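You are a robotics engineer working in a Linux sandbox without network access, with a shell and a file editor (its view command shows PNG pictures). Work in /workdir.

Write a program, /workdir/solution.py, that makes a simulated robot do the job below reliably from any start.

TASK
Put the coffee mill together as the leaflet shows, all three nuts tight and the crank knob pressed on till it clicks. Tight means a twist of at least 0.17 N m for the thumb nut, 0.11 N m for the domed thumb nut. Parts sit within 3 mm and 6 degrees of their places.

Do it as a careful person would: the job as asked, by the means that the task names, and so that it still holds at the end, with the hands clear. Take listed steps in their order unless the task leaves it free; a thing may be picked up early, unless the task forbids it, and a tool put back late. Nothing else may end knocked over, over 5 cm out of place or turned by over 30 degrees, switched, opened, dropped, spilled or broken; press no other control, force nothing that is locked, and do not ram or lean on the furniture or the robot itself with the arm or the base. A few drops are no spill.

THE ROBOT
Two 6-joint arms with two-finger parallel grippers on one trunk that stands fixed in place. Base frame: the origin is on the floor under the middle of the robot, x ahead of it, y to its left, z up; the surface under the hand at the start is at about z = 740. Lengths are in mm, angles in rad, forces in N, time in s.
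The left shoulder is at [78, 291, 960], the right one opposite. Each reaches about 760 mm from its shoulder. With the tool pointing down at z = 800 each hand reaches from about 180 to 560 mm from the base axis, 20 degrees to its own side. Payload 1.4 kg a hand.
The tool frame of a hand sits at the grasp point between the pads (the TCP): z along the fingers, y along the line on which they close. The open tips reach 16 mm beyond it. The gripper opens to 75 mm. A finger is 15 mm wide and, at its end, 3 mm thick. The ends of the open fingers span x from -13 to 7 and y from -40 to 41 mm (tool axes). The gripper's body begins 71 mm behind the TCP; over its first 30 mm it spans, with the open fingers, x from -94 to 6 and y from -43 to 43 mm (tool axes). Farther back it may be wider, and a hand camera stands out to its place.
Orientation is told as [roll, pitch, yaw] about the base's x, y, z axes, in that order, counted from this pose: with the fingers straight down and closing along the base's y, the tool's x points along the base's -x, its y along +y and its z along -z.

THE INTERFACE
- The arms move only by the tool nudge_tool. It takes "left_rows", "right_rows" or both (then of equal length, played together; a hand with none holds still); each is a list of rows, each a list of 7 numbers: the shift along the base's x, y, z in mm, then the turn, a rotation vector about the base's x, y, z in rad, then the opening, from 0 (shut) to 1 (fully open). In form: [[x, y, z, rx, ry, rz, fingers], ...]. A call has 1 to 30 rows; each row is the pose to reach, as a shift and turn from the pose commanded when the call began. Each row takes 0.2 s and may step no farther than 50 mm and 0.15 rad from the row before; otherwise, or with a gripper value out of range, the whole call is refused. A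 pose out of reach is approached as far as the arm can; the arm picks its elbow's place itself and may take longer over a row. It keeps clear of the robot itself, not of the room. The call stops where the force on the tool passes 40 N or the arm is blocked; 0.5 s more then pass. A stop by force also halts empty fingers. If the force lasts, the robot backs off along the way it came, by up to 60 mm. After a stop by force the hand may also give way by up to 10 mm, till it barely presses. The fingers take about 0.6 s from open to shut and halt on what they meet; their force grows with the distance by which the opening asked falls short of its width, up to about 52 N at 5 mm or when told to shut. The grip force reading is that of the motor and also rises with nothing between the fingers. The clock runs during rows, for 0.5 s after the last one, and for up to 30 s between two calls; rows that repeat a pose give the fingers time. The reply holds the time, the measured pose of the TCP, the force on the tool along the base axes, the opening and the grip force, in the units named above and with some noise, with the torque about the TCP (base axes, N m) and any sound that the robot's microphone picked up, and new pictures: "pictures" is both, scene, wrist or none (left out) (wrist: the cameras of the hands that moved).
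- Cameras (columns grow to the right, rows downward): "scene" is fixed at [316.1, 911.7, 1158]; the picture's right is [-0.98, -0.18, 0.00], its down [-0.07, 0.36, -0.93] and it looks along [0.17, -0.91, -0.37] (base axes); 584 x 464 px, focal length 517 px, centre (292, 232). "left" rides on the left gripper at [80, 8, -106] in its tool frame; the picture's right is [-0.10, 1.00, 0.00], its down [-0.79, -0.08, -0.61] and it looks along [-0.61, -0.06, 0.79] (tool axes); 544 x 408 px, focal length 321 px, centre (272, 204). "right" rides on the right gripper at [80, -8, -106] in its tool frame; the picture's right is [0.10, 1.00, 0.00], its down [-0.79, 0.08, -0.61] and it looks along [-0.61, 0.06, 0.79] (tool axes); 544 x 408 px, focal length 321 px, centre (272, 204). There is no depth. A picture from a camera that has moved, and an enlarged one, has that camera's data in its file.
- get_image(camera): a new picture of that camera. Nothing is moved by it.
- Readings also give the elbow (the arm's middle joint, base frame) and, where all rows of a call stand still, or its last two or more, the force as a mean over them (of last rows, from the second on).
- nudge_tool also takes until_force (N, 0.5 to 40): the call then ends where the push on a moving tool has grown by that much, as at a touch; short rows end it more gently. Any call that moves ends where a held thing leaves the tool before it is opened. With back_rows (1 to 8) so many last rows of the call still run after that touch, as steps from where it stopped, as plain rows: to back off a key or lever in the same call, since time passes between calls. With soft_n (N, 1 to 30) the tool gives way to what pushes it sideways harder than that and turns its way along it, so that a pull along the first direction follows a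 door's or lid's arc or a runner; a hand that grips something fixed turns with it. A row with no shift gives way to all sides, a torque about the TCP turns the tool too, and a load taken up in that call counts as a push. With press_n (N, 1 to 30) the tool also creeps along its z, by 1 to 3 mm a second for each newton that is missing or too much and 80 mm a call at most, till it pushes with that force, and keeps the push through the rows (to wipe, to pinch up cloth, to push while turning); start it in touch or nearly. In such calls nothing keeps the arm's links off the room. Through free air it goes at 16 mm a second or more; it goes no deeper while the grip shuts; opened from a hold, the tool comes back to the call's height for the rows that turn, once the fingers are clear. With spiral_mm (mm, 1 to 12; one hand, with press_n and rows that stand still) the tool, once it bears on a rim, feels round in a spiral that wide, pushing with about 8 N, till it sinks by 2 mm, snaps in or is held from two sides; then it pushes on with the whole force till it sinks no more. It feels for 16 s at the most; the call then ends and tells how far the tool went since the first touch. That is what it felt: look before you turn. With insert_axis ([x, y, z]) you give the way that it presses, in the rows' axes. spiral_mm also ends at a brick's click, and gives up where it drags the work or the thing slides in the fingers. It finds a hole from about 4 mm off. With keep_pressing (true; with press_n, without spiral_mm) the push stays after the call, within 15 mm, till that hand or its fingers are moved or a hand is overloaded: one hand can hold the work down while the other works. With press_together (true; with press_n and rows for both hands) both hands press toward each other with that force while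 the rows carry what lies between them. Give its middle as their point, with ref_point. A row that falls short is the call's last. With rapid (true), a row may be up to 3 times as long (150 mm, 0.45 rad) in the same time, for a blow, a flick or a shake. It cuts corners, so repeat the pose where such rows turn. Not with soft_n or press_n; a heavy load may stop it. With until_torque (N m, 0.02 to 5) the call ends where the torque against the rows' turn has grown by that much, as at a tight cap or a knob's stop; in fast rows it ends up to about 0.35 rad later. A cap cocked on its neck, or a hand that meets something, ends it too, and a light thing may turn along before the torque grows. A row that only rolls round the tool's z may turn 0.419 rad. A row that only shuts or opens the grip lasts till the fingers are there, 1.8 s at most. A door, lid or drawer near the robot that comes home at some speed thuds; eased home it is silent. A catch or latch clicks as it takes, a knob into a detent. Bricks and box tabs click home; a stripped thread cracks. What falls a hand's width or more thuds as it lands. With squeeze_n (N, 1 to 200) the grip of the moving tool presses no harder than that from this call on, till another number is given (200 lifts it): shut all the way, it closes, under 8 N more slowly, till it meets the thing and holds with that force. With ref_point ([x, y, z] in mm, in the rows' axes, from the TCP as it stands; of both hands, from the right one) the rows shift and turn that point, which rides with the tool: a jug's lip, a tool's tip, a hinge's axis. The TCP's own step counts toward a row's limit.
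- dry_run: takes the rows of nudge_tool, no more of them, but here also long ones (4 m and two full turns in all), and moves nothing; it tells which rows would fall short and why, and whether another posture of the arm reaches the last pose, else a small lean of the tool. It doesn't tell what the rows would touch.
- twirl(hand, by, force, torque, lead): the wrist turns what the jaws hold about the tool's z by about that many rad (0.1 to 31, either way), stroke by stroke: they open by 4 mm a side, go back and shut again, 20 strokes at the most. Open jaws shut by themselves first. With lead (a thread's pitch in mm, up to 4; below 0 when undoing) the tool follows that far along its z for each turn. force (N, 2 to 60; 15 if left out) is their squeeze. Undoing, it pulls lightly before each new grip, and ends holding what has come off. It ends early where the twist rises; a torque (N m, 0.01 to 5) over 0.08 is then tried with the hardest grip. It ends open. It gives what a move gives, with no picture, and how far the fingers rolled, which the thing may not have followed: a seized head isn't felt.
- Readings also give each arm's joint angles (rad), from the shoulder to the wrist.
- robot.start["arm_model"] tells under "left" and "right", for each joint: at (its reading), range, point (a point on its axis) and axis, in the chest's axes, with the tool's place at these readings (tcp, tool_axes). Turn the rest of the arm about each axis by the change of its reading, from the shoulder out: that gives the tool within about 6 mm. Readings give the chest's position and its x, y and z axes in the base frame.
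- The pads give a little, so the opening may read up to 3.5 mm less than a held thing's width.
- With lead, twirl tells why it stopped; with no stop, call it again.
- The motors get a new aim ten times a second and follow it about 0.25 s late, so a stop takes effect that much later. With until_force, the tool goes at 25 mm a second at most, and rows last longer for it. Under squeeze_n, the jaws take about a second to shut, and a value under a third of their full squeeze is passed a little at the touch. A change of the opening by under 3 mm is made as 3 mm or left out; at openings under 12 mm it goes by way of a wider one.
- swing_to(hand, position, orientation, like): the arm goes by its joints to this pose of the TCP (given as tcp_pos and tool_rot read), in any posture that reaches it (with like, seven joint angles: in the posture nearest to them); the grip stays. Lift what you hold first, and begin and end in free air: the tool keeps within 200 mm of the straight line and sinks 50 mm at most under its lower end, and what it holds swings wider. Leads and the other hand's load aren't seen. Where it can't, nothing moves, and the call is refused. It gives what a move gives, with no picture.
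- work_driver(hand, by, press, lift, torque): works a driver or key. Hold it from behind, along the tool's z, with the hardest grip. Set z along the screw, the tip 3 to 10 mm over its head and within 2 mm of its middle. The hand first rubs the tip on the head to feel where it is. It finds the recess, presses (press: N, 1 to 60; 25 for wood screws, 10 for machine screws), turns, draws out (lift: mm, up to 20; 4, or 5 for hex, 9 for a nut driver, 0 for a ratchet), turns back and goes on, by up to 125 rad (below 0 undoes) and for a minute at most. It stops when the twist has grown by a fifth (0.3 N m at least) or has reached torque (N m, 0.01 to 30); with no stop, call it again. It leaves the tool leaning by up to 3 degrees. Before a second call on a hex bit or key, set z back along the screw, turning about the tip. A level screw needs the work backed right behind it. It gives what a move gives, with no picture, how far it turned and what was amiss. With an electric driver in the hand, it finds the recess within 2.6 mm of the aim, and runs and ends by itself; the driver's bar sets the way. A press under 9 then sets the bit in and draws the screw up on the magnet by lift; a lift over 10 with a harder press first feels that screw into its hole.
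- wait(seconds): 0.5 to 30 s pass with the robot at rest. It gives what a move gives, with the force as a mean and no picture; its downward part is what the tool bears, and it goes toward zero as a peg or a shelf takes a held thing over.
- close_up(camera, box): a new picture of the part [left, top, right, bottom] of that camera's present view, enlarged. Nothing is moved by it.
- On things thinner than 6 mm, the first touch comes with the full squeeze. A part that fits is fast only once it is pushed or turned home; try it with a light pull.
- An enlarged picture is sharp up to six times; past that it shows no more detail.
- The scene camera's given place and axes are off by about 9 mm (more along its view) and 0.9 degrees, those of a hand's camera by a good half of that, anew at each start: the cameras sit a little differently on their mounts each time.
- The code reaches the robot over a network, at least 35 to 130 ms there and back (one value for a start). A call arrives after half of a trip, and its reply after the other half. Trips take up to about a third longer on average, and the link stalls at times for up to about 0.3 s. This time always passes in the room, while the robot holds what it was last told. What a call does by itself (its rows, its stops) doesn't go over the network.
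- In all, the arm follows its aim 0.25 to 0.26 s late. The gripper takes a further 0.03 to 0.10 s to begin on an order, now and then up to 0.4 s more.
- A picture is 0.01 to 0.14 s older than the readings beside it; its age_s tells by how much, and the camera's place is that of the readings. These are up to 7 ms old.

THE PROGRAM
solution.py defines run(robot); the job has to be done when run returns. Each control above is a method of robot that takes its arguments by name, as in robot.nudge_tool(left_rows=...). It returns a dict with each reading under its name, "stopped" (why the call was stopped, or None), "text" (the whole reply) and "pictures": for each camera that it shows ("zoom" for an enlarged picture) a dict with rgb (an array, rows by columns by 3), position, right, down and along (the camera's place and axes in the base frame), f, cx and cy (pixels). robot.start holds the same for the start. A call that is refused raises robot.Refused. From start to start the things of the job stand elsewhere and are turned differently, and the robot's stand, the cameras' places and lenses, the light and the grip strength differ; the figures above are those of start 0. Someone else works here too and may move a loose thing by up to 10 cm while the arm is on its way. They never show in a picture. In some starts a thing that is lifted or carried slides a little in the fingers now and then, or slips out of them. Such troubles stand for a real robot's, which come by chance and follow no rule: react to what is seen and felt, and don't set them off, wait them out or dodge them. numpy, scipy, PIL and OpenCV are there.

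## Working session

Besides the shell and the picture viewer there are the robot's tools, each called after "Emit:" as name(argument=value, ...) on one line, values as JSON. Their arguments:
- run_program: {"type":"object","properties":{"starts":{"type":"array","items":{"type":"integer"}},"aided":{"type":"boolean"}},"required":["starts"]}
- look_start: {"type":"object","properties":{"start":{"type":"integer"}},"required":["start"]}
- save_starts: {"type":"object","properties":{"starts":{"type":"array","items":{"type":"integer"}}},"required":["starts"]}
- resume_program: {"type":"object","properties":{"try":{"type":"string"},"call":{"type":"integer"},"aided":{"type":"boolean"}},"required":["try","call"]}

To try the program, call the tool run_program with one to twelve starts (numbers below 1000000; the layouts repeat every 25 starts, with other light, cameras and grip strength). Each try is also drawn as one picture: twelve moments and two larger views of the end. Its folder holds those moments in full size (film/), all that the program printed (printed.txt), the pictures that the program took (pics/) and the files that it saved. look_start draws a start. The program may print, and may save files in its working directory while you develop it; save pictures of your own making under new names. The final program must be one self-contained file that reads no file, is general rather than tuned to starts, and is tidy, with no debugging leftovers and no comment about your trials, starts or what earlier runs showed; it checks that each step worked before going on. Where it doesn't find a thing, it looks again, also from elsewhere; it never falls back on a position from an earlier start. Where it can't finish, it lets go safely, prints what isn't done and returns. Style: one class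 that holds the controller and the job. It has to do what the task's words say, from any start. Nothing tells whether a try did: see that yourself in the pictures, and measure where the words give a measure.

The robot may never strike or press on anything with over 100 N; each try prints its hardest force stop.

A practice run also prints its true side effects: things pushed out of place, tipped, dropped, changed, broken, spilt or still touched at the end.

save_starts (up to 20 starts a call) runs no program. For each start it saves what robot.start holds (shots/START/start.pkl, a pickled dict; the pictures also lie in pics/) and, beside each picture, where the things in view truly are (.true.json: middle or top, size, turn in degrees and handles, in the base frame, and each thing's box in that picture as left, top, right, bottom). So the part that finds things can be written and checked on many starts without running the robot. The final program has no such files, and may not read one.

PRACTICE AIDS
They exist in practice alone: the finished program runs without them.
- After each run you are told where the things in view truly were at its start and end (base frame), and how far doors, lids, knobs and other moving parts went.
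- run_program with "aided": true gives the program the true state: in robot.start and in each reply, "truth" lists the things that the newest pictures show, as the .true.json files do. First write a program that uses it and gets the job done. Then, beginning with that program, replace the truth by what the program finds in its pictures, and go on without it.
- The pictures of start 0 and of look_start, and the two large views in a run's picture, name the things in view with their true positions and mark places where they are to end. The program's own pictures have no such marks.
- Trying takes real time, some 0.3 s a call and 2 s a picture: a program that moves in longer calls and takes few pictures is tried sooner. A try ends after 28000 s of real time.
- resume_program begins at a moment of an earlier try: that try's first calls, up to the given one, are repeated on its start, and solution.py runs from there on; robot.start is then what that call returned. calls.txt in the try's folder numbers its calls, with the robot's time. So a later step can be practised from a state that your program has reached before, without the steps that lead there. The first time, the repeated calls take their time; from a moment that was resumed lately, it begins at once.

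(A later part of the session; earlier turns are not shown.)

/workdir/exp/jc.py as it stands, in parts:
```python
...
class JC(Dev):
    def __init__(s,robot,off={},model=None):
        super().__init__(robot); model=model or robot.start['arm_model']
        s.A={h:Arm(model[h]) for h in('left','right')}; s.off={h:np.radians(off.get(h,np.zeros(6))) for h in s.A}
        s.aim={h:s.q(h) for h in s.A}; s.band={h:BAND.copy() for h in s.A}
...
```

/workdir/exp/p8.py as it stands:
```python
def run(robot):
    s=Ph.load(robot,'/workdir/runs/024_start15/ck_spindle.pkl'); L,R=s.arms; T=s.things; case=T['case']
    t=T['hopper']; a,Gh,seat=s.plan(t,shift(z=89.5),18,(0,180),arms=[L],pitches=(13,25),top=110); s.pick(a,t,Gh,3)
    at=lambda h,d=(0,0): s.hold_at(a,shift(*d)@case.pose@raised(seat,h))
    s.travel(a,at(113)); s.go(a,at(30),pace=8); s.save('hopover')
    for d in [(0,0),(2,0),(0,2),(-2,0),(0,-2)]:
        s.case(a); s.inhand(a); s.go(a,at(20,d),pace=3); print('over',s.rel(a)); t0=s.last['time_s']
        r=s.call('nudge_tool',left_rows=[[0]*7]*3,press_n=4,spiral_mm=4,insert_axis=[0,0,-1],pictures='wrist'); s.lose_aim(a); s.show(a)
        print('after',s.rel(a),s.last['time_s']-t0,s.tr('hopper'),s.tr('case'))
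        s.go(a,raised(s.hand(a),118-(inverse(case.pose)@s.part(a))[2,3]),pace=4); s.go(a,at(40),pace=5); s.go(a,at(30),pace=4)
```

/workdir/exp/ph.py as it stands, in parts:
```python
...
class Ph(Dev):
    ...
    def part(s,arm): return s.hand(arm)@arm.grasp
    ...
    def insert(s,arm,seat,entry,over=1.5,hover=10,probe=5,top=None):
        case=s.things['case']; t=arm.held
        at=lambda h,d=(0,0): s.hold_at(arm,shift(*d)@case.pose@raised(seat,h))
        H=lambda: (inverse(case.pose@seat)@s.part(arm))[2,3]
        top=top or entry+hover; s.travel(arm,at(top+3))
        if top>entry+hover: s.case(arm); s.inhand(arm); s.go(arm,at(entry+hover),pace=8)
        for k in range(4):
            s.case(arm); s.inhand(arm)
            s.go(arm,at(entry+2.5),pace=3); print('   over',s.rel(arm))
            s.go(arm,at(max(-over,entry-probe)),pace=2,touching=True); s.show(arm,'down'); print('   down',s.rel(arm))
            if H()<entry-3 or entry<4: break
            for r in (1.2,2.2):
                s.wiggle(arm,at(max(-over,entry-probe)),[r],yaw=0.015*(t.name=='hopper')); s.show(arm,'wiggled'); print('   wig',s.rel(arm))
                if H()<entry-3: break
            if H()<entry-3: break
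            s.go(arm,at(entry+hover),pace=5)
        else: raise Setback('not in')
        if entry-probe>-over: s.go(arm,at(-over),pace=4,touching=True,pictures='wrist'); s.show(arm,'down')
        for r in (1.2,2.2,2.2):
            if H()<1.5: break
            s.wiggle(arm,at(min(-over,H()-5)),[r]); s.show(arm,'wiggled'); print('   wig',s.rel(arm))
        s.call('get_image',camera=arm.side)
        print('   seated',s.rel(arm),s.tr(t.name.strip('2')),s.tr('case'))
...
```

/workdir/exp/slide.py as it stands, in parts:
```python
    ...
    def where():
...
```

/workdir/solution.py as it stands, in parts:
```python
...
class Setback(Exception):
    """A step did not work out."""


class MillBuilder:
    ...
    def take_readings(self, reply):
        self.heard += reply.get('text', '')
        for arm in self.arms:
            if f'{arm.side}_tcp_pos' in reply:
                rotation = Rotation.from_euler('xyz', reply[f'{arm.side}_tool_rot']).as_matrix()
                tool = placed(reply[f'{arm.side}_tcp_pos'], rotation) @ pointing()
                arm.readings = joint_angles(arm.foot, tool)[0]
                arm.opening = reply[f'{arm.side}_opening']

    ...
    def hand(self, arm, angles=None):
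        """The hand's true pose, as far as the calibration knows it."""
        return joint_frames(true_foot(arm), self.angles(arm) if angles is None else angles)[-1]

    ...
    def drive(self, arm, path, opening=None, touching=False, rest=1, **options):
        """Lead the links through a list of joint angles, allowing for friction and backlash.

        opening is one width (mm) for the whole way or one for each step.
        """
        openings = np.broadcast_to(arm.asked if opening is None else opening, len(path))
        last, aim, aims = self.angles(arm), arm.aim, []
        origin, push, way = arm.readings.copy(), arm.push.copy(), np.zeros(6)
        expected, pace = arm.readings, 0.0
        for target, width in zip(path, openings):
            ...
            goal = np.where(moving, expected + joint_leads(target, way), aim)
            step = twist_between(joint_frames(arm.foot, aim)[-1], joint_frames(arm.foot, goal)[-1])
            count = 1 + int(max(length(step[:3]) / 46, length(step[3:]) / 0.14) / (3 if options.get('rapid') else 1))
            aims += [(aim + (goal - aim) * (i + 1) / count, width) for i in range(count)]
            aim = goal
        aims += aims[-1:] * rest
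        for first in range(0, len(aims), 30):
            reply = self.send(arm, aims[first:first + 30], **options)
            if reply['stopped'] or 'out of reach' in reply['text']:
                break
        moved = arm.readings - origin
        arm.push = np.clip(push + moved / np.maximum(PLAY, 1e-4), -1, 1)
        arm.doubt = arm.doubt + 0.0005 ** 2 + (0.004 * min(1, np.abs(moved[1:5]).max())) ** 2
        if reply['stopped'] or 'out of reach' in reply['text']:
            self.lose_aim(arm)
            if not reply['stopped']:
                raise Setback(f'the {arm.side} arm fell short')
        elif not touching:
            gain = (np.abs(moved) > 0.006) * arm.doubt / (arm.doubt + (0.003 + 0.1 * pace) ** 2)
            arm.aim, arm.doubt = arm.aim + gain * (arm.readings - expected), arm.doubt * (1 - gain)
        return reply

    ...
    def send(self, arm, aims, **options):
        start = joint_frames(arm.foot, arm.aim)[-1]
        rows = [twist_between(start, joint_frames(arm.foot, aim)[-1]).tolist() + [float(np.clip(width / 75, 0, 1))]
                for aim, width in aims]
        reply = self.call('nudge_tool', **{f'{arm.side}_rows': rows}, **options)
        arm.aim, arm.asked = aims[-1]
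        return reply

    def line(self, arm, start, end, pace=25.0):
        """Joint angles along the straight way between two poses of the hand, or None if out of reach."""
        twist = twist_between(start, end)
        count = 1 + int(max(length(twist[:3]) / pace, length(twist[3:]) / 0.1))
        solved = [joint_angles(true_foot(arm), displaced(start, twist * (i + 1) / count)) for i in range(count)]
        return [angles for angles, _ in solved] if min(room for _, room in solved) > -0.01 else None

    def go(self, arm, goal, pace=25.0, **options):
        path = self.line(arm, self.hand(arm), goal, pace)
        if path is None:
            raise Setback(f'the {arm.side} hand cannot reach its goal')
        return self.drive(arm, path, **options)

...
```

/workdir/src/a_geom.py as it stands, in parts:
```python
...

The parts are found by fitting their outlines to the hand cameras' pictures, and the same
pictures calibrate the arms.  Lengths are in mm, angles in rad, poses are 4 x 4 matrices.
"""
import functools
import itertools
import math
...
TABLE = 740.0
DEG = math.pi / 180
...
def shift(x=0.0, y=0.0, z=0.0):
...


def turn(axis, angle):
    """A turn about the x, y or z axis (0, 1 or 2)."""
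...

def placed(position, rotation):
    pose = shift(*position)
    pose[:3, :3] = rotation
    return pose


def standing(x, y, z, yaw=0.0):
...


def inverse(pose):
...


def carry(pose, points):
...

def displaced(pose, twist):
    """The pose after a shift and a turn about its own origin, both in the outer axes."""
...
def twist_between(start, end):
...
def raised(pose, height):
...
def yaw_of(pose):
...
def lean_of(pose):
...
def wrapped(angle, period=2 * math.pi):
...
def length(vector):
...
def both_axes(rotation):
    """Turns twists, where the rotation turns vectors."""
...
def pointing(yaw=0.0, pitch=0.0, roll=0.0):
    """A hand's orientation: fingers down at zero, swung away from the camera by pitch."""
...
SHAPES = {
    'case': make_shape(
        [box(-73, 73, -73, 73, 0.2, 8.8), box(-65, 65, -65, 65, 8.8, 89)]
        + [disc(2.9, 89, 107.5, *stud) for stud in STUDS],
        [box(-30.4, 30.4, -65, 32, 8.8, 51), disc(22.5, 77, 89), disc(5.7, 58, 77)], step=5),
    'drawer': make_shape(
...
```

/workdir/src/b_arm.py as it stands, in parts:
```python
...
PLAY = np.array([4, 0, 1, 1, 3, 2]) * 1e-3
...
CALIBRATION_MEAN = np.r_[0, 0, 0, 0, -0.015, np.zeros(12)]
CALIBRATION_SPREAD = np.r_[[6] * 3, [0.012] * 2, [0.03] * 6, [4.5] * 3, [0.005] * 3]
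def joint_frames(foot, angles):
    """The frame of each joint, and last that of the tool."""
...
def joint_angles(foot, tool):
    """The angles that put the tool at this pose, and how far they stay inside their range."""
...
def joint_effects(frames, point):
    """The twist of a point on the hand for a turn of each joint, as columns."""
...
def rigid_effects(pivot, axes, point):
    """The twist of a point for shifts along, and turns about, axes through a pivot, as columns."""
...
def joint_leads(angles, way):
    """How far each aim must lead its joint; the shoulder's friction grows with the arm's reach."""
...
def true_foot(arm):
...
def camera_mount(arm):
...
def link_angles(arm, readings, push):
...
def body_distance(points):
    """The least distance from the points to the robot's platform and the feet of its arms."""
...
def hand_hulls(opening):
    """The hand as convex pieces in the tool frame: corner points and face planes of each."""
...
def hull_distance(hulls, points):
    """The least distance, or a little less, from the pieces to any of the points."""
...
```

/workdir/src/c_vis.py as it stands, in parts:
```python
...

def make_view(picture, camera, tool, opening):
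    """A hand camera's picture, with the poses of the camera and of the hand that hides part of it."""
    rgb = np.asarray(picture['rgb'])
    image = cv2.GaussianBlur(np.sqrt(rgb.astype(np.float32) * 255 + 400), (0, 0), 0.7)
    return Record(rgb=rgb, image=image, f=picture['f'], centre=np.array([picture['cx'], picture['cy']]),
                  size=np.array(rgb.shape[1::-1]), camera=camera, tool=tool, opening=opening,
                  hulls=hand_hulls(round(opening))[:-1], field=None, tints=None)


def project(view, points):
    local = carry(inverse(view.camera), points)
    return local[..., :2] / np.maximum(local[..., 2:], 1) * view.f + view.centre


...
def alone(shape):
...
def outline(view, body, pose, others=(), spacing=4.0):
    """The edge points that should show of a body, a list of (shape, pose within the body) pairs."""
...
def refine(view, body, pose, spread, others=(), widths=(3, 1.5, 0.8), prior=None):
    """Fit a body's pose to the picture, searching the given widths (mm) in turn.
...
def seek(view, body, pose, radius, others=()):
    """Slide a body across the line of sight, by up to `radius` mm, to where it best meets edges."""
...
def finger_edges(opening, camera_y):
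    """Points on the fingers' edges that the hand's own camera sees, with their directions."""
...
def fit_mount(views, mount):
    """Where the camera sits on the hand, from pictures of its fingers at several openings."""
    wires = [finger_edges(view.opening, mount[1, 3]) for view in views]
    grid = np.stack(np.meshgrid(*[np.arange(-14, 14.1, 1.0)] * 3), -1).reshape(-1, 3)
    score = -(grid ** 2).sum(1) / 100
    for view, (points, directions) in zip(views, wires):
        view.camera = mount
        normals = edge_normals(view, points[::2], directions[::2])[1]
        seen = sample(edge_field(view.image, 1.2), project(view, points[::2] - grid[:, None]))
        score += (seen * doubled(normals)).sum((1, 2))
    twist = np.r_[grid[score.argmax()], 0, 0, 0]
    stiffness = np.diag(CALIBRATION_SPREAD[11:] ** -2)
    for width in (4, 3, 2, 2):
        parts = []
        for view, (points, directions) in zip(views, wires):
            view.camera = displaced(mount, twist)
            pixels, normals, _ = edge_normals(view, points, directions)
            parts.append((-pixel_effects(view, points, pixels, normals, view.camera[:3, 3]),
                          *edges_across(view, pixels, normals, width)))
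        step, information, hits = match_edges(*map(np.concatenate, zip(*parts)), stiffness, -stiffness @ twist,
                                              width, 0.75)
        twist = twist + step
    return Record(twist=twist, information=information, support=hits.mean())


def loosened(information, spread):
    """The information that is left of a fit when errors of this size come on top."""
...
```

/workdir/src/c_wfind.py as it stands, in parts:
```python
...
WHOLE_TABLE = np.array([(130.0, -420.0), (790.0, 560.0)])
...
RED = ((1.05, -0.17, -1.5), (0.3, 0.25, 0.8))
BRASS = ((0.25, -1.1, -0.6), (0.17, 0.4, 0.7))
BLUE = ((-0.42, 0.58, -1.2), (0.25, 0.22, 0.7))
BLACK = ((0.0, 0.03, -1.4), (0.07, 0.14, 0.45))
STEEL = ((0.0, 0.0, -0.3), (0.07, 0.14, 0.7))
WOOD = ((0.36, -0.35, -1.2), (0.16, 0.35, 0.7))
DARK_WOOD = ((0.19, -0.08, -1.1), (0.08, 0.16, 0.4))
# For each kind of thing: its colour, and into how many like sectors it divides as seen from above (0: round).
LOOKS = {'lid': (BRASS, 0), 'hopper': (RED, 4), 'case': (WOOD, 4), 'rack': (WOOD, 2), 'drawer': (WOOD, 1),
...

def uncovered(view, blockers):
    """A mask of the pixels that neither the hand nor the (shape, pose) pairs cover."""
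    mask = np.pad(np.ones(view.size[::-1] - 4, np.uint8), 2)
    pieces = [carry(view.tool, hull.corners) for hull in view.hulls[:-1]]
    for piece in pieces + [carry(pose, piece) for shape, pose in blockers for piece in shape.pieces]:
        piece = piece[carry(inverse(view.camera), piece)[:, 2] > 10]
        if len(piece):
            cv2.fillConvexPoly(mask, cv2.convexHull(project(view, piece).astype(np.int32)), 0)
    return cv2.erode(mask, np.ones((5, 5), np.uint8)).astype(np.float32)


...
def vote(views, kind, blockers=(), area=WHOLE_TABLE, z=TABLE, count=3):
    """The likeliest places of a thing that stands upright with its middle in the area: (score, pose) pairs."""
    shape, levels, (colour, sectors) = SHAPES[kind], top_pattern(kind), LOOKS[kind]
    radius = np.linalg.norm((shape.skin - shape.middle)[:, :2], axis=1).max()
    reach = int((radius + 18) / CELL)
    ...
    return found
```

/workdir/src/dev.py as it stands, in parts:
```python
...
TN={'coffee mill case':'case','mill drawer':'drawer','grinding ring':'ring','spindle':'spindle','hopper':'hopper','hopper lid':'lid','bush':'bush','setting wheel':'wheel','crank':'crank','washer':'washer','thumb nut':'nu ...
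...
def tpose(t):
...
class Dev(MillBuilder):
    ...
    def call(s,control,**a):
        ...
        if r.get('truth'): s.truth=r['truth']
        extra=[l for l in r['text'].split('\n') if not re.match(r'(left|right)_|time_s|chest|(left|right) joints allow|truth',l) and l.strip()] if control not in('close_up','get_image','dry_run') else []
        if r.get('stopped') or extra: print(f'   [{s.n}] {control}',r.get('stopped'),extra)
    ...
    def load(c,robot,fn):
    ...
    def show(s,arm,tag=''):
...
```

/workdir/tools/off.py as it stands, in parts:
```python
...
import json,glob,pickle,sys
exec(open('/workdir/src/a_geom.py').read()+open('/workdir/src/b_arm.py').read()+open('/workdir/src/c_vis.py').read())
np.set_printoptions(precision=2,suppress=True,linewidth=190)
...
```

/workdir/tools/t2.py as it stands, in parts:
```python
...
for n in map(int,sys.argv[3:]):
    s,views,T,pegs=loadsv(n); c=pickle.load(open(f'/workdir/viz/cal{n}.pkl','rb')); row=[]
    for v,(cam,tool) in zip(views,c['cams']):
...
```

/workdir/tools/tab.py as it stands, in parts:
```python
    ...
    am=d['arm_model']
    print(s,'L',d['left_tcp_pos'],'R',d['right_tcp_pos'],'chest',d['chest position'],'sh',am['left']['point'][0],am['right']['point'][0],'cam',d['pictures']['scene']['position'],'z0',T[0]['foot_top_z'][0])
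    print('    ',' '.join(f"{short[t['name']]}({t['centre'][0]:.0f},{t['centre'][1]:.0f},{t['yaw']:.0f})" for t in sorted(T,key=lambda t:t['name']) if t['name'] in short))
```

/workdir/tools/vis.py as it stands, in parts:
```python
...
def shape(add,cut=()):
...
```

```bash
cd /workdir && grep -h "gripped" runs/02[45]_start15/printed.txt runs/023_start11/printed.txt runs/03[01]_start15/printed.txt | sed 's/.*op /op /' | cut -c1-12 | tr '\n' ' '; grep -h CARRIED runs/037*/printed.txt | cut -d' ' -f2-4 | sort | tr '\n' ';'; cp -r src old/src_ctx5; cp exp/ph.py exp/slide.py old/
python3 - <<'EOF'
s=open('src/c_vis.py').read()
a=s.index("def make_view"); b=s.index("def project")
s=s[:a]+'''def make_view(picture, camera, tool, opening):
    """A hand camera's picture, with the poses of the camera and of the hand that hides part of it."""
    rgb = np.asarray(picture['rgb'])
    image = cv2.GaussianBlur(np.sqrt(rgb.astype(np.float32) * 255 + 400), (0, 0), 0.7)
    return Record(rgb=rgb, image=image, f=picture['f'], centre=np.array([picture['cx'], picture['cy']]),
                  size=np.array(rgb.shape[1::-1]), camera=camera, tool=tool, opening=opening,
                  hulls=hand_hulls(round(opening))[:-1], field=None, tints=None)


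'''+s[b:]
s=s.replace('''    wires = [finger_edges(view.opening, mount[1, 3]) for view in views]
''','''    views = [copy.copy(view) for view in views]
    wires = [finger_edges(view.opening, mount[1, 3]) for view in views]
''')
open('src/c_vis.py','w').write(s)
s=open('src/a_geom.py').read()
s=s.replace("import functools\n","import copy\nimport functools\n")
open('src/a_geom.py','w').write(s)
EOF
cat > src/d_core.py <<'EOF'


# ---------------------------------------------------------------- the controller and the job

class Setback(Exception):
    """A step did not work out."""


class MillBuilder:
    def __init__(self, robot):
        self.robot = robot
        self.arms = [self.make_arm(side, sign) for side, sign in (('left', 1), ('right', -1))]
        self.things = {}
        self.bench = None
        self.back = math.inf
        self.site = None
        self.take_readings(robot.start)
        for arm in self.arms:
            arm.aim = arm.readings.copy()
            arm.asked = arm.opening

    def make_arm(self, side, sign):
        along = np.array([-0.6092, -0.06 * sign, 0.7908])
        right = np.array([-0.098 * sign, 0.9952, 0])
        axes = Rotation.from_matrix(np.c_[right, np.cross(along, right), along]).as_matrix()
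        foot = np.add(self.robot.start['arm_model'][side]['point'][0], self.robot.start['chest position'])
        return Record(side=side, sign=sign, foot=shift(foot[0], foot[1], self.robot.start['chest position'][2]),
                      mount=placed((80, 8 * sign, -106), axes), calibration=CALIBRATION_MEAN.copy(),
                      push=np.zeros(6), doubt=np.full(6, 0.002 ** 2), fingers=None, held=None, grasp=None)

    # ------------------------------------------------------------ talking to the robot

    def call(self, control, **arguments):
        try:
            reply = getattr(self.robot, control)(**arguments)
        except self.robot.Refused as refusal:
            raise Setback(f'{control} was refused: {refusal}') from None
        self.take_readings(reply)
        return reply

    def take_readings(self, reply):
        for arm in self.arms:
            if f'{arm.side}_tcp_pos' in reply:
                rotation = Rotation.from_euler('xyz', reply[f'{arm.side}_tool_rot']).as_matrix()
                tool = placed(reply[f'{arm.side}_tcp_pos'], rotation) @ pointing()
                arm.readings = joint_angles(arm.foot, tool)[0]
                arm.opening = reply[f'{arm.side}_opening']
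                arm.twist = reply[f'{arm.side}_wrist_torque'][2]

    def angles(self, arm):
        return link_angles(arm, arm.readings, arm.push)

    def hand(self, arm, angles=None):
        """The hand's true pose, as far as the calibration knows it."""
        return joint_frames(true_foot(arm), self.angles(arm) if angles is None else angles)[-1]

    def solve(self, arm, pose):
        return joint_angles(true_foot(arm), pose)

    def other(self, arm):
        return self.arms[arm is self.arms[0]]

    # ------------------------------------------------------------ moving

    def drive(self, arm, path, opening=None, touching=False, rest=1, **options):
        """Lead the links through a list of joint angles, allowing for friction and backlash."""
        opening = arm.asked if opening is None else opening
        last, aim, aims = self.angles(arm), arm.aim, []
        origin, push, way = arm.readings.copy(), arm.push.copy(), np.zeros(6)
        expected, pace = arm.readings, 0.0
        for target in path:
            moving = np.abs(target - last) > 2e-4
            back = moving & (np.sign(target - last) == -way)
            origin[back], push[back] = expected[back], way[back]
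            way = np.where(moving, np.sign(target - last), way)
            pace = max(0.6 * pace, np.abs(target - last).max())
            last = np.where(moving, target, last)
            expected = np.where(moving, target - arm.calibration[5:11] + way * PLAY, expected)
            goal = np.where(moving, expected + joint_leads(target, way), aim)
            step = twist_between(joint_frames(arm.foot, aim)[-1], joint_frames(arm.foot, goal)[-1])
            count = 1 + int(max(length(step[:3]) / 46, length(step[3:]) / 0.14) / (3 if options.get('rapid') else 1))
            aims += [aim + (goal - aim) * (i + 1) / count for i in range(count)]
            aim = goal
        aims += aims[-1:] * rest
        for first in range(0, len(aims), 30):
            reply = self.send(arm, aims[first:first + 30], opening, **options)
        moved = arm.readings - origin
        arm.push = np.clip(push + moved / np.maximum(PLAY, 1e-4), -1, 1)
        arm.doubt = arm.doubt + 0.0005 ** 2 + (0.004 * min(1, np.abs(moved[1:5]).max())) ** 2
        if not touching:
            gain = (np.abs(moved) > 0.006) * arm.doubt / (arm.doubt + (0.003 + 0.1 * pace) ** 2)
            arm.aim, arm.doubt = arm.aim + gain * (arm.readings - expected), arm.doubt * (1 - gain)
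        return reply

    def send(self, arm, aims, opening, **options):
        start = joint_frames(arm.foot, arm.aim)[-1]
        rows = [twist_between(start, joint_frames(arm.foot, aim)[-1]).tolist() + [float(min(opening / 75, 1))]
                for aim in aims]
        reply = self.call('nudge_tool', **{f'{arm.side}_rows': rows}, **options)
        arm.aim, arm.asked = aims[-1], opening
        if reply['stopped'] or 'out of reach' in reply['text'] or 'would meet' in reply['text']:
            arm.aim = arm.readings.copy()
            self.distrust_aim(arm)
            raise Setback(reply['stopped'] or f'the {arm.side} arm fell short')
        return reply

    def distrust_aim(self, arm):
        """The aim is to be learnt anew from the next moves, as after a stop or a change of load."""
        arm.doubt = arm.doubt + 0.015 ** 2

    def line(self, arm, start, end, pace):
        """Joint angles along the straight way between two poses of the hand, or None if out of reach."""
        twist = twist_between(start, end)
        count = 1 + int(max(length(twist[:3]) / pace, length(twist[3:]) / 0.1))
        solved = [self.solve(arm, displaced(start, twist * (i + 1) / count)) for i in range(count)]
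        return [angles for angles, _ in solved] if min(room for _, room in solved) > -0.01 else None

    def go(self, arm, goal, pace, **options):
        """Move the hand straight to the goal, by `pace` mm a row."""
        path = self.line(arm, self.hand(arm), goal, pace)
        if path is None:
            raise Setback(f'the {arm.side} hand cannot reach its goal')
        return self.drive(arm, path, **options)

    def follow(self, arm, poses, **options):
        solved = [self.solve(arm, pose) for pose in poses]
        if min(room for _, room in solved) < -0.01:
            raise Setback(f'the {arm.side} hand cannot reach its goal')
        return self.drive(arm, [angles for angles, _ in solved], **options)

    def grip(self, arm, opening, **options):
        return self.send(arm, [arm.aim], opening, **options)

    # ------------------------------------------------------------ what is known of the things

    def add(self, name, pose):
        kind = name.split()[-1]
        self.things[name] = Record(name=name, kind=kind, shape=SHAPES[kind], pose=pose, host=None, seat=None,
                                   lost=False, fitted=False, turned=0.0, decoys=[])
        return self.things[name]

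    def put(self, thing, pose, host=None):
        """Note where a thing is, and on what; whatever rides on it goes along."""
        thing.pose, thing.host = pose, host
        thing.seat = inverse(host.pose) @ pose if host else None
        for rider in self.things.values():
            if rider.host is thing:
                self.put(rider, pose @ rider.seat, thing)

    def family(self, thing):
        """The thing and all that rides on it."""
        return [thing] + [member for rider in self.things.values() if rider.host is thing
                          for member in self.family(rider)]

    def body(self, thing):
        return [(member.shape, inverse(thing.pose) @ member.pose) for member in self.family(thing)]

    def scenery(self, *left_out):
        """The (shape, pose) of everything but the families of the given things."""
        for arm in self.arms:
            if arm.held:
                self.put(arm.held, self.hand(arm) @ arm.grasp)
        names = {member.name for thing in left_out for member in self.family(thing)}
        return [(thing.shape, thing.pose) for thing in self.things.values() if thing.name not in names]

    def loose(self):
        """The things that stand on the table by themselves."""
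        return [thing for thing in self.things.values()
                if thing.host is None and not any(arm.held is thing for arm in self.arms)]
EOF
cat > src/e_plan.py <<'EOF'

    # ------------------------------------------------------------ keeping clear

    def cloud(self, *left_out):
        """Points on all things but the given ones."""
        return np.concatenate([np.zeros((1, 3))] + [carry(pose, shape.skin) for shape, pose in self.scenery(*left_out)])

    def partner_cloud(self, arm):
        partner = self.other(arm)
        return carry(self.hand(partner), np.concatenate([
            np.linspace(a, b, 5) for hull in hand_hulls(round(partner.opening))
            for a, b in itertools.combinations(hull.corners, 2)]))

    def leaflet_distance(self, points):
        """The leaflet leans back from just behind the farthest part."""
        return ((self.back - points[:, 0]) * math.cos(25 * DEG) + (points[:, 2] - TABLE) * math.sin(25 * DEG)).min()

    def clearance(self, arm, pose, opening, cloud):
        """How far the hand stays from the cloud, the table and the leaflet; -1 where the arm cannot go."""
        angles, room = self.solve(arm, pose)
        if room < 0.04:
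            return -1.0
        hulls = hand_hulls(round(opening))
        corners = np.concatenate([hull.corners for hull in hulls[:-1]])
        read = joint_frames(arm.foot, angles - arm.calibration[5:11])[-1]
        if body_distance(carry(read, corners)) < 22 or body_distance(carry(read, arm.mount[None, :3, 3])) < 30:
            return -1.0
        bulk = carry(pose, np.r_[corners[corners[:, 2] < -30], hulls[-1].corners])
        near = cloud[(np.abs(cloud - carry(pose, (-20, 0, -90))) < 190).all(1)]
        return min(hull_distance(hulls, carry(inverse(pose), near)), bulk[:, 2].min() - TABLE,
                   self.leaflet_distance(bulk))

    def load_clearance(self, arm, pose, tree):
        """How far the held thing stays from the points of the tree and from the rest; -1 if it leans too far."""
        if arm.held is None:
            return 60.0
        pose = pose @ arm.grasp
        if arm.held.kind == 'case' and lean_of(pose) > 12 * DEG:
            return -1.0
        skin = np.concatenate([carry(pose @ place, shape.skin[::3]) for shape, place in self.body(arm.held)])
        return min(tree.query(skin, distance_upper_bound=60)[0].min(), skin[:, 2].min() - TABLE,
                   body_distance(skin), self.leaflet_distance(skin), 60)

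    def routes(self, arm, start, goal):
        """Ways between two sets of joint angles, the lowest first: up, across and down."""
        def lifted(angles, height):
            pose = self.hand(arm, angles)
            for rise in np.arange(height, 0, -10):
                path = self.line(arm, pose, raised(pose, rise), 15)
                if path:
                    return [angles] + path
            return [angles]

        def between(a, b):
            return list(np.linspace(a, b, 2 + int(np.abs(b - a).max() / 0.04)))[1:]

        heights = (0, 40, 80, 130, 190)
        ups, downs = {h: lifted(start, h) for h in heights}, {h: lifted(goal, h)[::-1] for h in heights}
        options = [(up + down + 900 * swing, up, down, swing) for up in heights for down in heights
                   for swing in ((0, 0.12, 0.25, 0.4) if up and down else (0,))]
        for _, up, down, swing in sorted(options):
            first, last = ups[up], downs[down]
            a, b = first[-1] - swing * np.eye(6)[1], last[0] - swing * np.eye(6)[1]
            yield first + between(first[-1], a) + between(a, b) + between(b, last[0]) + last[1:]
            straight = None if swing else self.line(arm, self.hand(arm, a), self.hand(arm, b), 15)
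            if straight:
                yield first + straight + last[1:]

    def travel(self, arm, goal, opening=None, **options):
        """Move the hand, with what it holds, to the goal by a way that keeps clear of everything."""
        opening = arm.asked if opening is None else opening
        width = arm.opening if arm.held else max(opening, arm.opening)
        cloud = np.r_[self.cloud(*[arm.held] if arm.held else []), self.partner_cloud(arm)]
        tree = cKDTree(cloud)
        start, (end, _) = self.angles(arm), self.solve(arm, goal)
        known = {}

        def free(angles):
            key = angles.round(3).tobytes()
            if key not in known:
                pose = self.hand(arm, angles)
                known[key] = pose[:3, 3], min(self.clearance(arm, pose, width, cloud),
                                              self.load_clearance(arm, pose, tree))
            return known[key]

        def safe(angles, margin):
            position, room = free(angles)
            return room >= min(margin, *[gap - 2 + 0.15 * length(position - place)
                                         for place, gap in (free(start), free(end))])

        for margin in (22, 12) if free(end)[1] > 0 else ():
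            for path in self.routes(arm, start, end):
                if all(safe(angles, margin) for angles in path[::4] + path):
                    return self.drive(arm, self.thinned(arm, path), opening, **options)
        raise Setback(f'no clear way for the {arm.side} hand')

    def thinned(self, arm, path):
        """As few of the path's steps as keep the hand's pace moderate."""
        kept, last = [], self.hand(arm, path[0])
        for angles in path[1:-1]:
            pose = self.hand(arm, angles)
            step = twist_between(last, pose)
            if length(step[:3]) > 22 or length(step[3:]) > 0.075:
                kept.append(angles)
                last = pose
        last = kept[-1] if kept else path[0]
        return kept + [last + (path[-1] - last) * share for share in (0.55, 0.85, 1)]

    def park(self, arm):
        place = shift(240, 430 * arm.sign, 985) @ pointing(0.5 * arm.sign, 0.1)
        if length(self.hand(arm)[:3, 3] - place[:3, 3]) > 40:
            self.travel(arm, place)
EOF
cat > src/f_find.py <<'EOF'

    # ------------------------------------------------------------ looking

    def look(self, arm, picture=None):
        """A view from the hand's camera: of the given picture, or of a new one."""
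        picture = picture or self.call('get_image', camera=arm.side)['pictures'][arm.side]
        axes = Rotation.from_matrix(np.array([picture[k] for k in ('right', 'down', 'along')]).T).as_matrix()
        arm.readings = joint_angles(arm.foot, placed(picture['position'], axes) @ inverse(arm.mount))[0]
        view = make_view(picture, self.hand(arm) @ camera_mount(arm), self.hand(arm), arm.opening)
        view.arm, view.readings, view.push, view.slop = arm, arm.readings.copy(), arm.push.copy(), np.zeros(6)
        return view

    def look_at(self, arm, thing, margin):
        """A view enlarged to what should show of a thing, with a margin (mm); None if little should show."""
        lens = make_view(self.robot.start['pictures'][arm.side], self.hand(arm) @ camera_mount(arm),
                         self.hand(arm), arm.opening)
        others = self.scenery(thing)
        edge = outline(lens, self.body(thing), thing.pose, others, spacing=2)
        if len(edge.pixels) < 10:
            return None
        low, high = edge.pixels.min(0) - margin * edge.scale, edge.pixels.max(0) + margin * edge.scale
        half = lens.size / 2 * np.clip(((high - low) / lens.size).max(), 0.2, 1)
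        middle = np.clip((low + high) / 2, half, lens.size - half)
        window = [int(v) for v in (*(middle - half), *(middle + half))]
        return self.look(arm, self.call('close_up', camera=arm.side, box=window)['pictures']['zoom'])

    def match(self, view, thing, radius, spread, widths=(3, 1.5, 0.8)):
        """Fit a thing with its riders to the view, within `radius` mm of where it is thought to be."""
        others = self.scenery(thing)
        body = self.body(thing)
        return refine(view, body, seek(view, body, thing.pose, radius, others), spread, others, widths, thing.pose)

    def sight(self, arm, thing, radius=10):
        """Take a close look at a thing and correct its place; tells whether it is there."""
        view = self.look_at(arm, thing, radius + 2)
        if view is None:
            return False
        fit = self.match(view, thing, radius, DOUBTS.get(thing.kind, (6, 6, 1.5, 0.01, 0.01, 0.05)))
        if fit.support > 0.5:
            self.put(thing, fit.pose, thing.host)
        return fit.support > 0.5

    def sight_held(self, arm):
        """See how the thing lies between the fingers."""
        thing = arm.held
        view = self.look_at(arm, thing, 9)
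        if view is not None:
            spin = 0.06 if LOOKS.get(thing.kind, (0, 1))[1] else 1e-3
            fit = self.match(view, thing, 6, (4, 4, 2.5, 0.07, 0.07, spin))
            if fit.support > 0.45:
                arm.grasp = inverse(view.tool) @ fit.pose
                return
        raise Setback(f'the {thing.name} does not show in the hand as it should')

    def review(self, arm):
        """Check that the things in the hand camera's view are still where they were."""
        view = self.look(arm)
        for thing in self.loose():
            fit = self.match(view, thing, 6, (5, 5, 3, 0.02, 0.02, 0.05), (3, 2))
            thing.lost |= fit.count >= 25 and fit.support < 0.35
        if any(thing.lost for thing in self.loose()):
            raise Setback('something has been moved')

    # ------------------------------------------------------------ taking stock

    def tour(self, arm, offset=0.0):
        """Views of the table from a round of places."""
        self.park(self.other(arm))
        views = []
        for bearing, radius, yaw, pitch, opening in VIEWPOINTS[arm.side]:
            place = standing(*arm.foot[:2, 3], 990, (bearing + offset) * DEG) @ shift(radius)
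            try:
                self.travel(arm, place @ pointing(yaw * DEG, pitch * DEG), opening, rest=2)
            except Setback:
                continue
            views.append(self.look(arm))
        return views

    def survey(self):
        """Calibrate the arms and find all things."""
        views = [self.look(arm, self.robot.start['pictures'][arm.side]) for arm in self.arms]
        for arm in self.arms:
            views += self.tour(arm)
        self.take_stock(views)

    def take_stock(self, views):
        for arm in self.arms:
            arm.fingers = fit_mount([view for view in views if view.arm is arm and view.opening > 15], arm.mount)
            arm.calibration[11:] = arm.fingers.twist
        self.calibrate(views, [])
        self.calibrate(views, [sighting for kind in ('lid', 'hopper', 'ring', 'wheel', 'drawer')
                               for sighting in self.landmark(kind, views)])
        for names, radius in ((('lid', 'hopper', 'case', 'drawer', 'ring', 'wheel'), 15),
                              (('rack', 'block', 'knob', 'first nut', 'second nut', 'bush', 'crank', 'dome'), 5)):
            for name in names:
                thing = self.add(name, shift(z=-1e3))
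                if name == 'block':
                    for rider, seat in ON_THE_BLOCK.items():
                        self.put(self.add(rider, thing.pose), thing.pose @ seat, thing)
                self.find(thing, views)
            fits = [(view, thing, self.match(view, thing, radius, (8, 8, 4, 0.02, 0.02, 0.05), (4, 2.5, 1.5)))
                    for view in views for thing in self.loose() if not thing.lost and thing.kind != 'rack']
            self.calibrate(views, [found for found in fits if found[2].support > 0.7 and found[2].count > 20])
            for thing in self.loose():
                self.put(thing, thing.pose)

    def landmark(self, kind, views):
        """Sightings of one thing in single views, which need no calibration."""
        fits = []
        for view in views:
            score, pose = vote([view], kind, count=1)[0]
            fit = refine(view, alone(SHAPES[kind]), pose, (15, 15, 15, 0.05, 0.05, 0.08), widths=(5, 3, 2))
            if score > 0.45 and fit.support > 0.72:
                fits.append((view, fit))
        groups = [[(view, fit) for view, fit in fits if length((fit.pose - centre.pose)[:2, 3]) < 75]
                  for _, centre in fits]
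        group = max(groups, key=lambda group: sum(fit.support for _, fit in group), default=[])
        mark = Record(kind='lid' if kind == 'hopper' else kind)
        for _, fit in group:
            mark.pose = standing(*fit.pose[:2, 3], TABLE, yaw_of(fit.pose))
        return [(view, mark, fit) for view, fit in group]

    def find(self, thing, views, area=WHOLE_TABLE):
        """Put a thing where the views show it best; it counts as lost while that is in doubt."""
        others, body, middle = self.scenery(thing), self.body(thing), shift(*thing.shape.middle)
        _, sectors, needed = LOOKS[thing.kind]
        places = [(score, pose) for score, pose in vote(views, thing.kind, others, area, count=3 + len(thing.decoys))
                  if all(length(pose[:2, 3] - decoy) > 12 for decoy in thing.decoys)]
        rated = []
        for score, pose in places:
            for yaw in np.linspace(0, 2 * math.pi, max(sectors, 2) if sectors else 1, endpoint=False):
                if score > places[0][0] - 0.15:
                    option = pose @ middle @ turn(2, yaw) @ inverse(middle)
                    fits = [refine(view, body, option, (3, 3, 1.5, 0.01, 0.01, 0.04), others, (4,)) for view in views]
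                    support = sum(fit.support * fit.count for fit in fits) / (10 + sum(fit.count for fit in fits))
                    rated.append((score + support, option))
        score, pose = max(rated, key=lambda option: option[0])
        self.put(thing, pose)
        thing.lost = score < needed
        return rated

    def calibrate(self, views, sightings):
        """Adjust the arms' calibrations and the things' places until the (view, thing, fit) sightings agree."""
        things = list({id(thing): thing for _, thing, _ in sightings}.values())
        columns, size = {}, 0
        for group, count in ((self.arms, 17), (things, 3), (views, 6)):
            for item in group:
                columns[id(item)], size = np.arange(size, size + count), size + count
        measured = []
        for view, thing, fit in sightings:
            axes = both_axes(view.camera[:3, :3])
            measured.append((view, thing, inverse(view.camera) @ fit.pose,
                             loosened(axes.T @ fit.information @ axes, (0.25, 0.25, 0.8, 0.003, 0.003, 0.002))))

        def frames_of(view):
            return joint_frames(true_foot(view.arm), link_angles(view.arm, view.readings, view.push) + view.slop)

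        def hold(index, stiffness, miss):
            normal[np.ix_(index, index)] += stiffness
            pull[index] -= stiffness @ miss

        for tolerance in (1e5, 3000, 300, 30, 12, 12):
            normal, pull = np.eye(size) * 1e-6, np.zeros(size)
            for arm in self.arms:
                hold(columns[id(arm)], np.diag(CALIBRATION_SPREAD ** -2), arm.calibration - CALIBRATION_MEAN)
                hold(columns[id(arm)][11:], arm.fingers.information, arm.calibration[11:] - arm.fingers.twist)
            for view in views:
                hold(columns[id(view)], np.eye(6) / 0.0017 ** 2, view.slop)
            for view, thing, relative, information in measured:
                frames = frames_of(view)
                camera = frames[-1] @ camera_mount(view.arm)
                seen, axes = camera @ relative, both_axes(camera[:3, :3])
                is_round = not LOOKS[thing.kind][1]
                miss = twist_between(standing(*thing.pose[:3, 3], yaw_of(seen)) if is_round else thing.pose, seen)
                joints = joint_effects(frames, seen[:3, 3])
                effects = np.c_[rigid_effects(frames[0][:3, 3], np.eye(3), seen[:3, 3])[:, :5], joints,
                                rigid_effects(camera[:3, 3], frames[-1][:3, :3], seen[:3, 3]),
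                                -np.eye(6)[:, [0, 1, 5]] * (1, 1, not is_round), joints]
                weight = axes @ information @ axes.T
                weight /= 1 + miss @ weight @ miss / tolerance
                index = np.r_[columns[id(view.arm)], columns[id(thing)], columns[id(view)]]
                normal[np.ix_(index, index)] += effects.T @ weight @ effects
                pull[index] -= effects.T @ weight @ miss
            step = np.linalg.solve(normal, pull)
            for arm in self.arms:
                arm.calibration = arm.calibration + step[columns[id(arm)]]
            for view in views:
                view.slop = view.slop + step[columns[id(view)]]
            for thing in things:
                x, y, yaw = step[columns[id(thing)]]
                thing.pose = displaced(thing.pose, np.array([x, y, 0, 0, 0, yaw]))
        for view in views:
            view.tool = frames_of(view)[-1]
            view.camera = view.tool @ camera_mount(view.arm)
EOF
python3 - <<'EOF'
s=open('/workdir/src/c_wfind.py').read()
a=s.index("# For each kind of thing"); b=s.index("def uncovered")
s=s[:a]+'''# For each kind of thing: its colour, into how many like sectors it divides as seen from above
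# (0 if it is round), and the score from which it counts as found.
LOOKS = {'lid': (BRASS, 0, 1.2), 'hopper': (RED, 4, 1.1), 'case': (WOOD, 4, 0.8), 'rack': (WOOD, 2, 0.7),
         'drawer': (WOOD, 1, 1.1), 'block': (WOOD, 1, 0.9), 'ring': (BLACK, 0, 1.2), 'wheel': (BLACK, 0, 1.2),
         'knob': (DARK_WOOD, 0, 1.1), 'nut': (BRASS, 0, 1.2), 'bush': (BLUE, 0, 1.2), 'crank': (STEEL, 1, 1.0),
         'dome': (STEEL, 0, 1.1), 'washer': (BRASS, 0, 1.2)}
# How far a close look may correct a thing's pose, where that differs from the rule: shifts and turns.
DOUBTS = {'case': (6, 6, 3, 0.02, 0.02, 0.03), 'spindle': (4, 4, 2, 0.008, 0.008, 0.05),
          'crank': (4, 4, 2, 0.015, 0.03, 0.08)}
ON_THE_BLOCK = {'spindle': shift(z=8), 'washer': shift(0, -52, 33)}
# Places to look from: bearing and distance from the arm's foot, the hand's yaw and pitch, its opening.
VIEWPOINTS = {'left': [(30, 320, -90, 0, 40), (30, 260, -60, 30, 20), (0, 410, -95, 0, 0), (-15, 320, 90, 0, 0),
                       (-30, 320, -30, 0, 0), (-60, 260, 60, 30, 0)],
              'right': [(0, 320, 60, 15, 40), (30, 320, -90, 0, 20), (60, 320, -60, 30, 0), (45, 320, 80, 0, 0),
                        (25, 410, 70, 10, 0), (10, 320, 30, 20, 0)]}


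'''+s[b:]
s=s.replace("shape, levels, (colour, sectors) =","shape, levels, (colour, sectors, _) =")
open('/workdir/src/c_wfind.py','w').write(s)
EOF
cat > tools/sv.py <<'EOF'
"""offline survey data"""
import sys,glob,pickle,json,time
sys.path.insert(0,'/workdir/tools')
open('/workdir/viz/all.py','w').write(''.join(open(f).read() for f in sorted(glob.glob('/workdir/src/[a-z]_*.py'))+['/workdir/src/dev.py']))
exec(compile(open('/workdir/viz/all.py').read(),'/workdir/viz/all.py','exec'))
from mont import mont
TN['spindle block']='block'
def loadsv(n,cls=None):
    d=pickle.load(open(sorted(glob.glob(f'/workdir/runs/*_start{n}/survey.pkl'))[-1],'rb'))
    for p in list(d['start']['pictures'].values())+[l['pic'] for l in d['log']]: p['rgb']=cv2.imdecode(p['rgb'],1)
    s=(cls or MillBuilder)(Record(start=d['start'])); views=[]
    for l in d['log']:
        a=s.arms[l['side']=='right']; a.push=l['push']; a.opening=l['opening']; views.append(s.look(a,picture=l['pic']))
    T={}
    for t in d['truth']:
        k=TN.get(t['name'])
        if k=='nut' and k in T and length(T[k][:2,3]-t['centre'][:2])>8: k='nut2'
        if k and k not in T: T[k]=tpose(t)
    if 'spindle' in T: T['block']=standing(*T['spindle'][:2,3],740,yaw_of(T['spindle']))
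    pegs=[t['centre'] for t in d['truth'] if t['name']=='bamboo peg']
    return s,views,T,pegs
EOF
cat > tools/t4.py <<'EOF'
from sv import *
class B(MillBuilder):
    def find(s,t,views,*a):
        r=super().find(t,views,*a); t.rated=sorted([x[0] for x in r],reverse=True); return r
for n in map(int,sys.argv[1:]):
    s,views,T,pegs=loadsv(n,B); t0=time.time(); s.take_stock(views); out=[]
    ks=[k for k in ('lid','hopper','case','drawer','ring') if k in T]
    A=np.array([T[k][:2,3] for k in ks]); Bp=np.array([s.things[k].pose[:2,3] for k in ks])
    H=(A-A.mean(0)).T@(Bp-Bp.mean(0)); th=math.atan2(H[0,1]-H[1,0],H[0,0]+H[1,1]); M=standing(*Bp.mean(0),0,th)@shift(*-A.mean(0)); es=[]
    for t in s.loose():
        k=t.kind; tr=[M@T[q] for q in (k,k+'2') if q in T]; P=t.pose
        e=min((length(P[:2,3]-Q[:2,3]),wrapped(yaw_of(P)-yaw_of(Q),math.pi if k=='hopper' else 2*math.pi)/DEG if LOOKS[k][1] else 0) for Q in tr) if tr else (0,0); es.append(e[0])
        out.append(f'{k[:4]} '+'/'.join(f'{x*100:.0f}' for x in t.rated[:2])+('?' if t.lost else '')+(f' ERR({e[0]:.0f},{e[1]:.0f})' if e[0]>4 or abs(e[1])>4 else ''))
    print(n,f'e{np.median(es):.1f}',' '.join(out),f'{time.time()-t0:.0f}s',flush=True)
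    pickle.dump(dict(M=M,cams=[(v.camera,v.tool) for v in views],things=s.things,cal=[a.calibration for a in s.arms]),open(f'/workdir/viz/cal{n}.pkl','wb'))
EOF
cd tools; export OMP_NUM_THREADS=1 OPENBLAS_NUM_THREADS=1; (python3 t4.py 100 101 102 103 104 105 > ../viz/a.txt 2>&1 & sleep 1; python3 t4.py 106 107 108 109 110 111; wait; cat ../viz/a.txt)
```

```text
op 42.8 F [- op 9.0 F [-0 op 3.6 F [-4 op 20.4 F [- op 3.8 F [-2 op 5.9 F [0. op 5.7 F [-6 op 4.4 F [-6 op 21.0 F [1 op 16.6 F [- op 33.8 F [1 op 33.8 F [0 op 20.6 F [- op 0.0 F [-2 op 22.2 F [- bush 16.7 16.7;bush 16.7 16.7;crank 20.7 20.7;crank 20.7 20.7;crank 20.8 20.8;crank 20.9 20.9;dome 23.0 23.0;knob 28.6 28.6;knob 28.9 28.9;lid 20.9 20.9;lid 21.0 21.0;lid 21.1 21.1;lid 21.1 21.1;nut 21.0 21.0;nut2 20.7 20.7;nut2 20.9 20.9;ring 42.8 42.8;ring 43.2 43.2;wheel 34.6 34.6;wheel 34.7 34.7;wheel 34.8 34.8;wheel 34.9 34.9;106 e1.3 lid 183 hopp 158/157 case 132/130 ERR(1,180) draw 158/135 ring 176 whee 195 rack 103/101 bloc 147/120 knob 140 nut 173/169 nut 169 bush 189 cran 135/119 dome 159 31s
107 e1.0 lid 203 hopp 169/169 case 124/124 ERR(1,179) draw 169/141 ring 187 whee 194 rack 109/107 bloc 149/121 knob 151 nut 185 nut 172 bush 179 cran 137/128 dome 130/107 32s
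108 e1.2 lid 196 hopp 165/165 case 133/131 ERR(1,-180) draw 168/138 ring 166 whee 195 rack 102/101 bloc 147/125 knob 141/95 nut 170 nut 143 bush 111/108? ERR(14,0) cran 140/129 dome 150 32s
109 e0.9 lid 198 hopp 162/161 case 134/133 ERR(1,180) draw 162/133 ring 182 whee 197 rack 101/98 bloc 137/112 knob 147/91 nut 165/146 nut 146 bush 188 cran 148/132 dome 120/104 32s
110 e8.4 lid 176 ERR(5,0) hopp 115/114 ERR(8,1) case 109/109 ERR(4,-178) draw 134/116 ring 89/88? ERR(15,0) whee 134 ERR(10,0) rack 89/87 bloc 144/118 ERR(8,2) knob 142 ERR(9,0) nut 176 ERR(9,0) nut 157 ERR(9,0) bush 169 ERR(9,0) cran 122/116 dome 144/94 ERR(7,0) 31s
111 e0.8 lid 195 hopp 175/175 case 142/141 ERR(1,-180) draw 172/137 ring 191 whee 186 rack 112/108 bloc 144/119 knob 163 nut 190/170 nut 170 bush 137 cran 140/128 dome 107/106? ERR(6,0) 31s
100 e1.5 lid 191 hopp 167/166 case 123/123 draw 165/140 ring 160 whee 200 rack 100/97 bloc 135/110 knob 149 nut 175 nut 120/90 bush 181 cran 134/120 dome 170 32s
101 e1.4 lid 193 hopp 161/161 case 129/127 draw 164/138 ring 174 whee 189 rack 97/95 bloc 143/126 knob 149 nut 172 nut 126/88 bush 165 cran 151/129 dome 135 32s
102 e0.9 lid 197 hopp 185/185 case 129/129 draw 160/129 ring 184 whee 130/102 rack 121/119 bloc 149/121 knob 163 nut 180/156 nut 156 bush 167 cran 156/142 dome 145/106 32s
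103 e1.2 lid 193 hopp 173/173 case 126/125 ERR(1,-180) draw 165/139 ring 131 whee 205 rack 90/88 bloc 149/129 knob 144 nut 181 nut 114/83? bush 147 cran 154/140 dome 149 31s
104 e0.7 lid 196 hopp 167/167 case 139/137 draw 166/134 ring 169 whee 196 rack 113/110 bloc 154/123 knob 157 nut 190 nut 172 bush 152 cran 106/105 dome 139/100 31s
105 e1.1 lid 183 hopp 135/134 case 117/117 ERR(1,-180) draw 163/132 ring 176 whee 189 rack 86/85 bloc 143/122 knob 155 nut 174 nut 155 bush 171 cran 140/130 dome 114/109 31s
```

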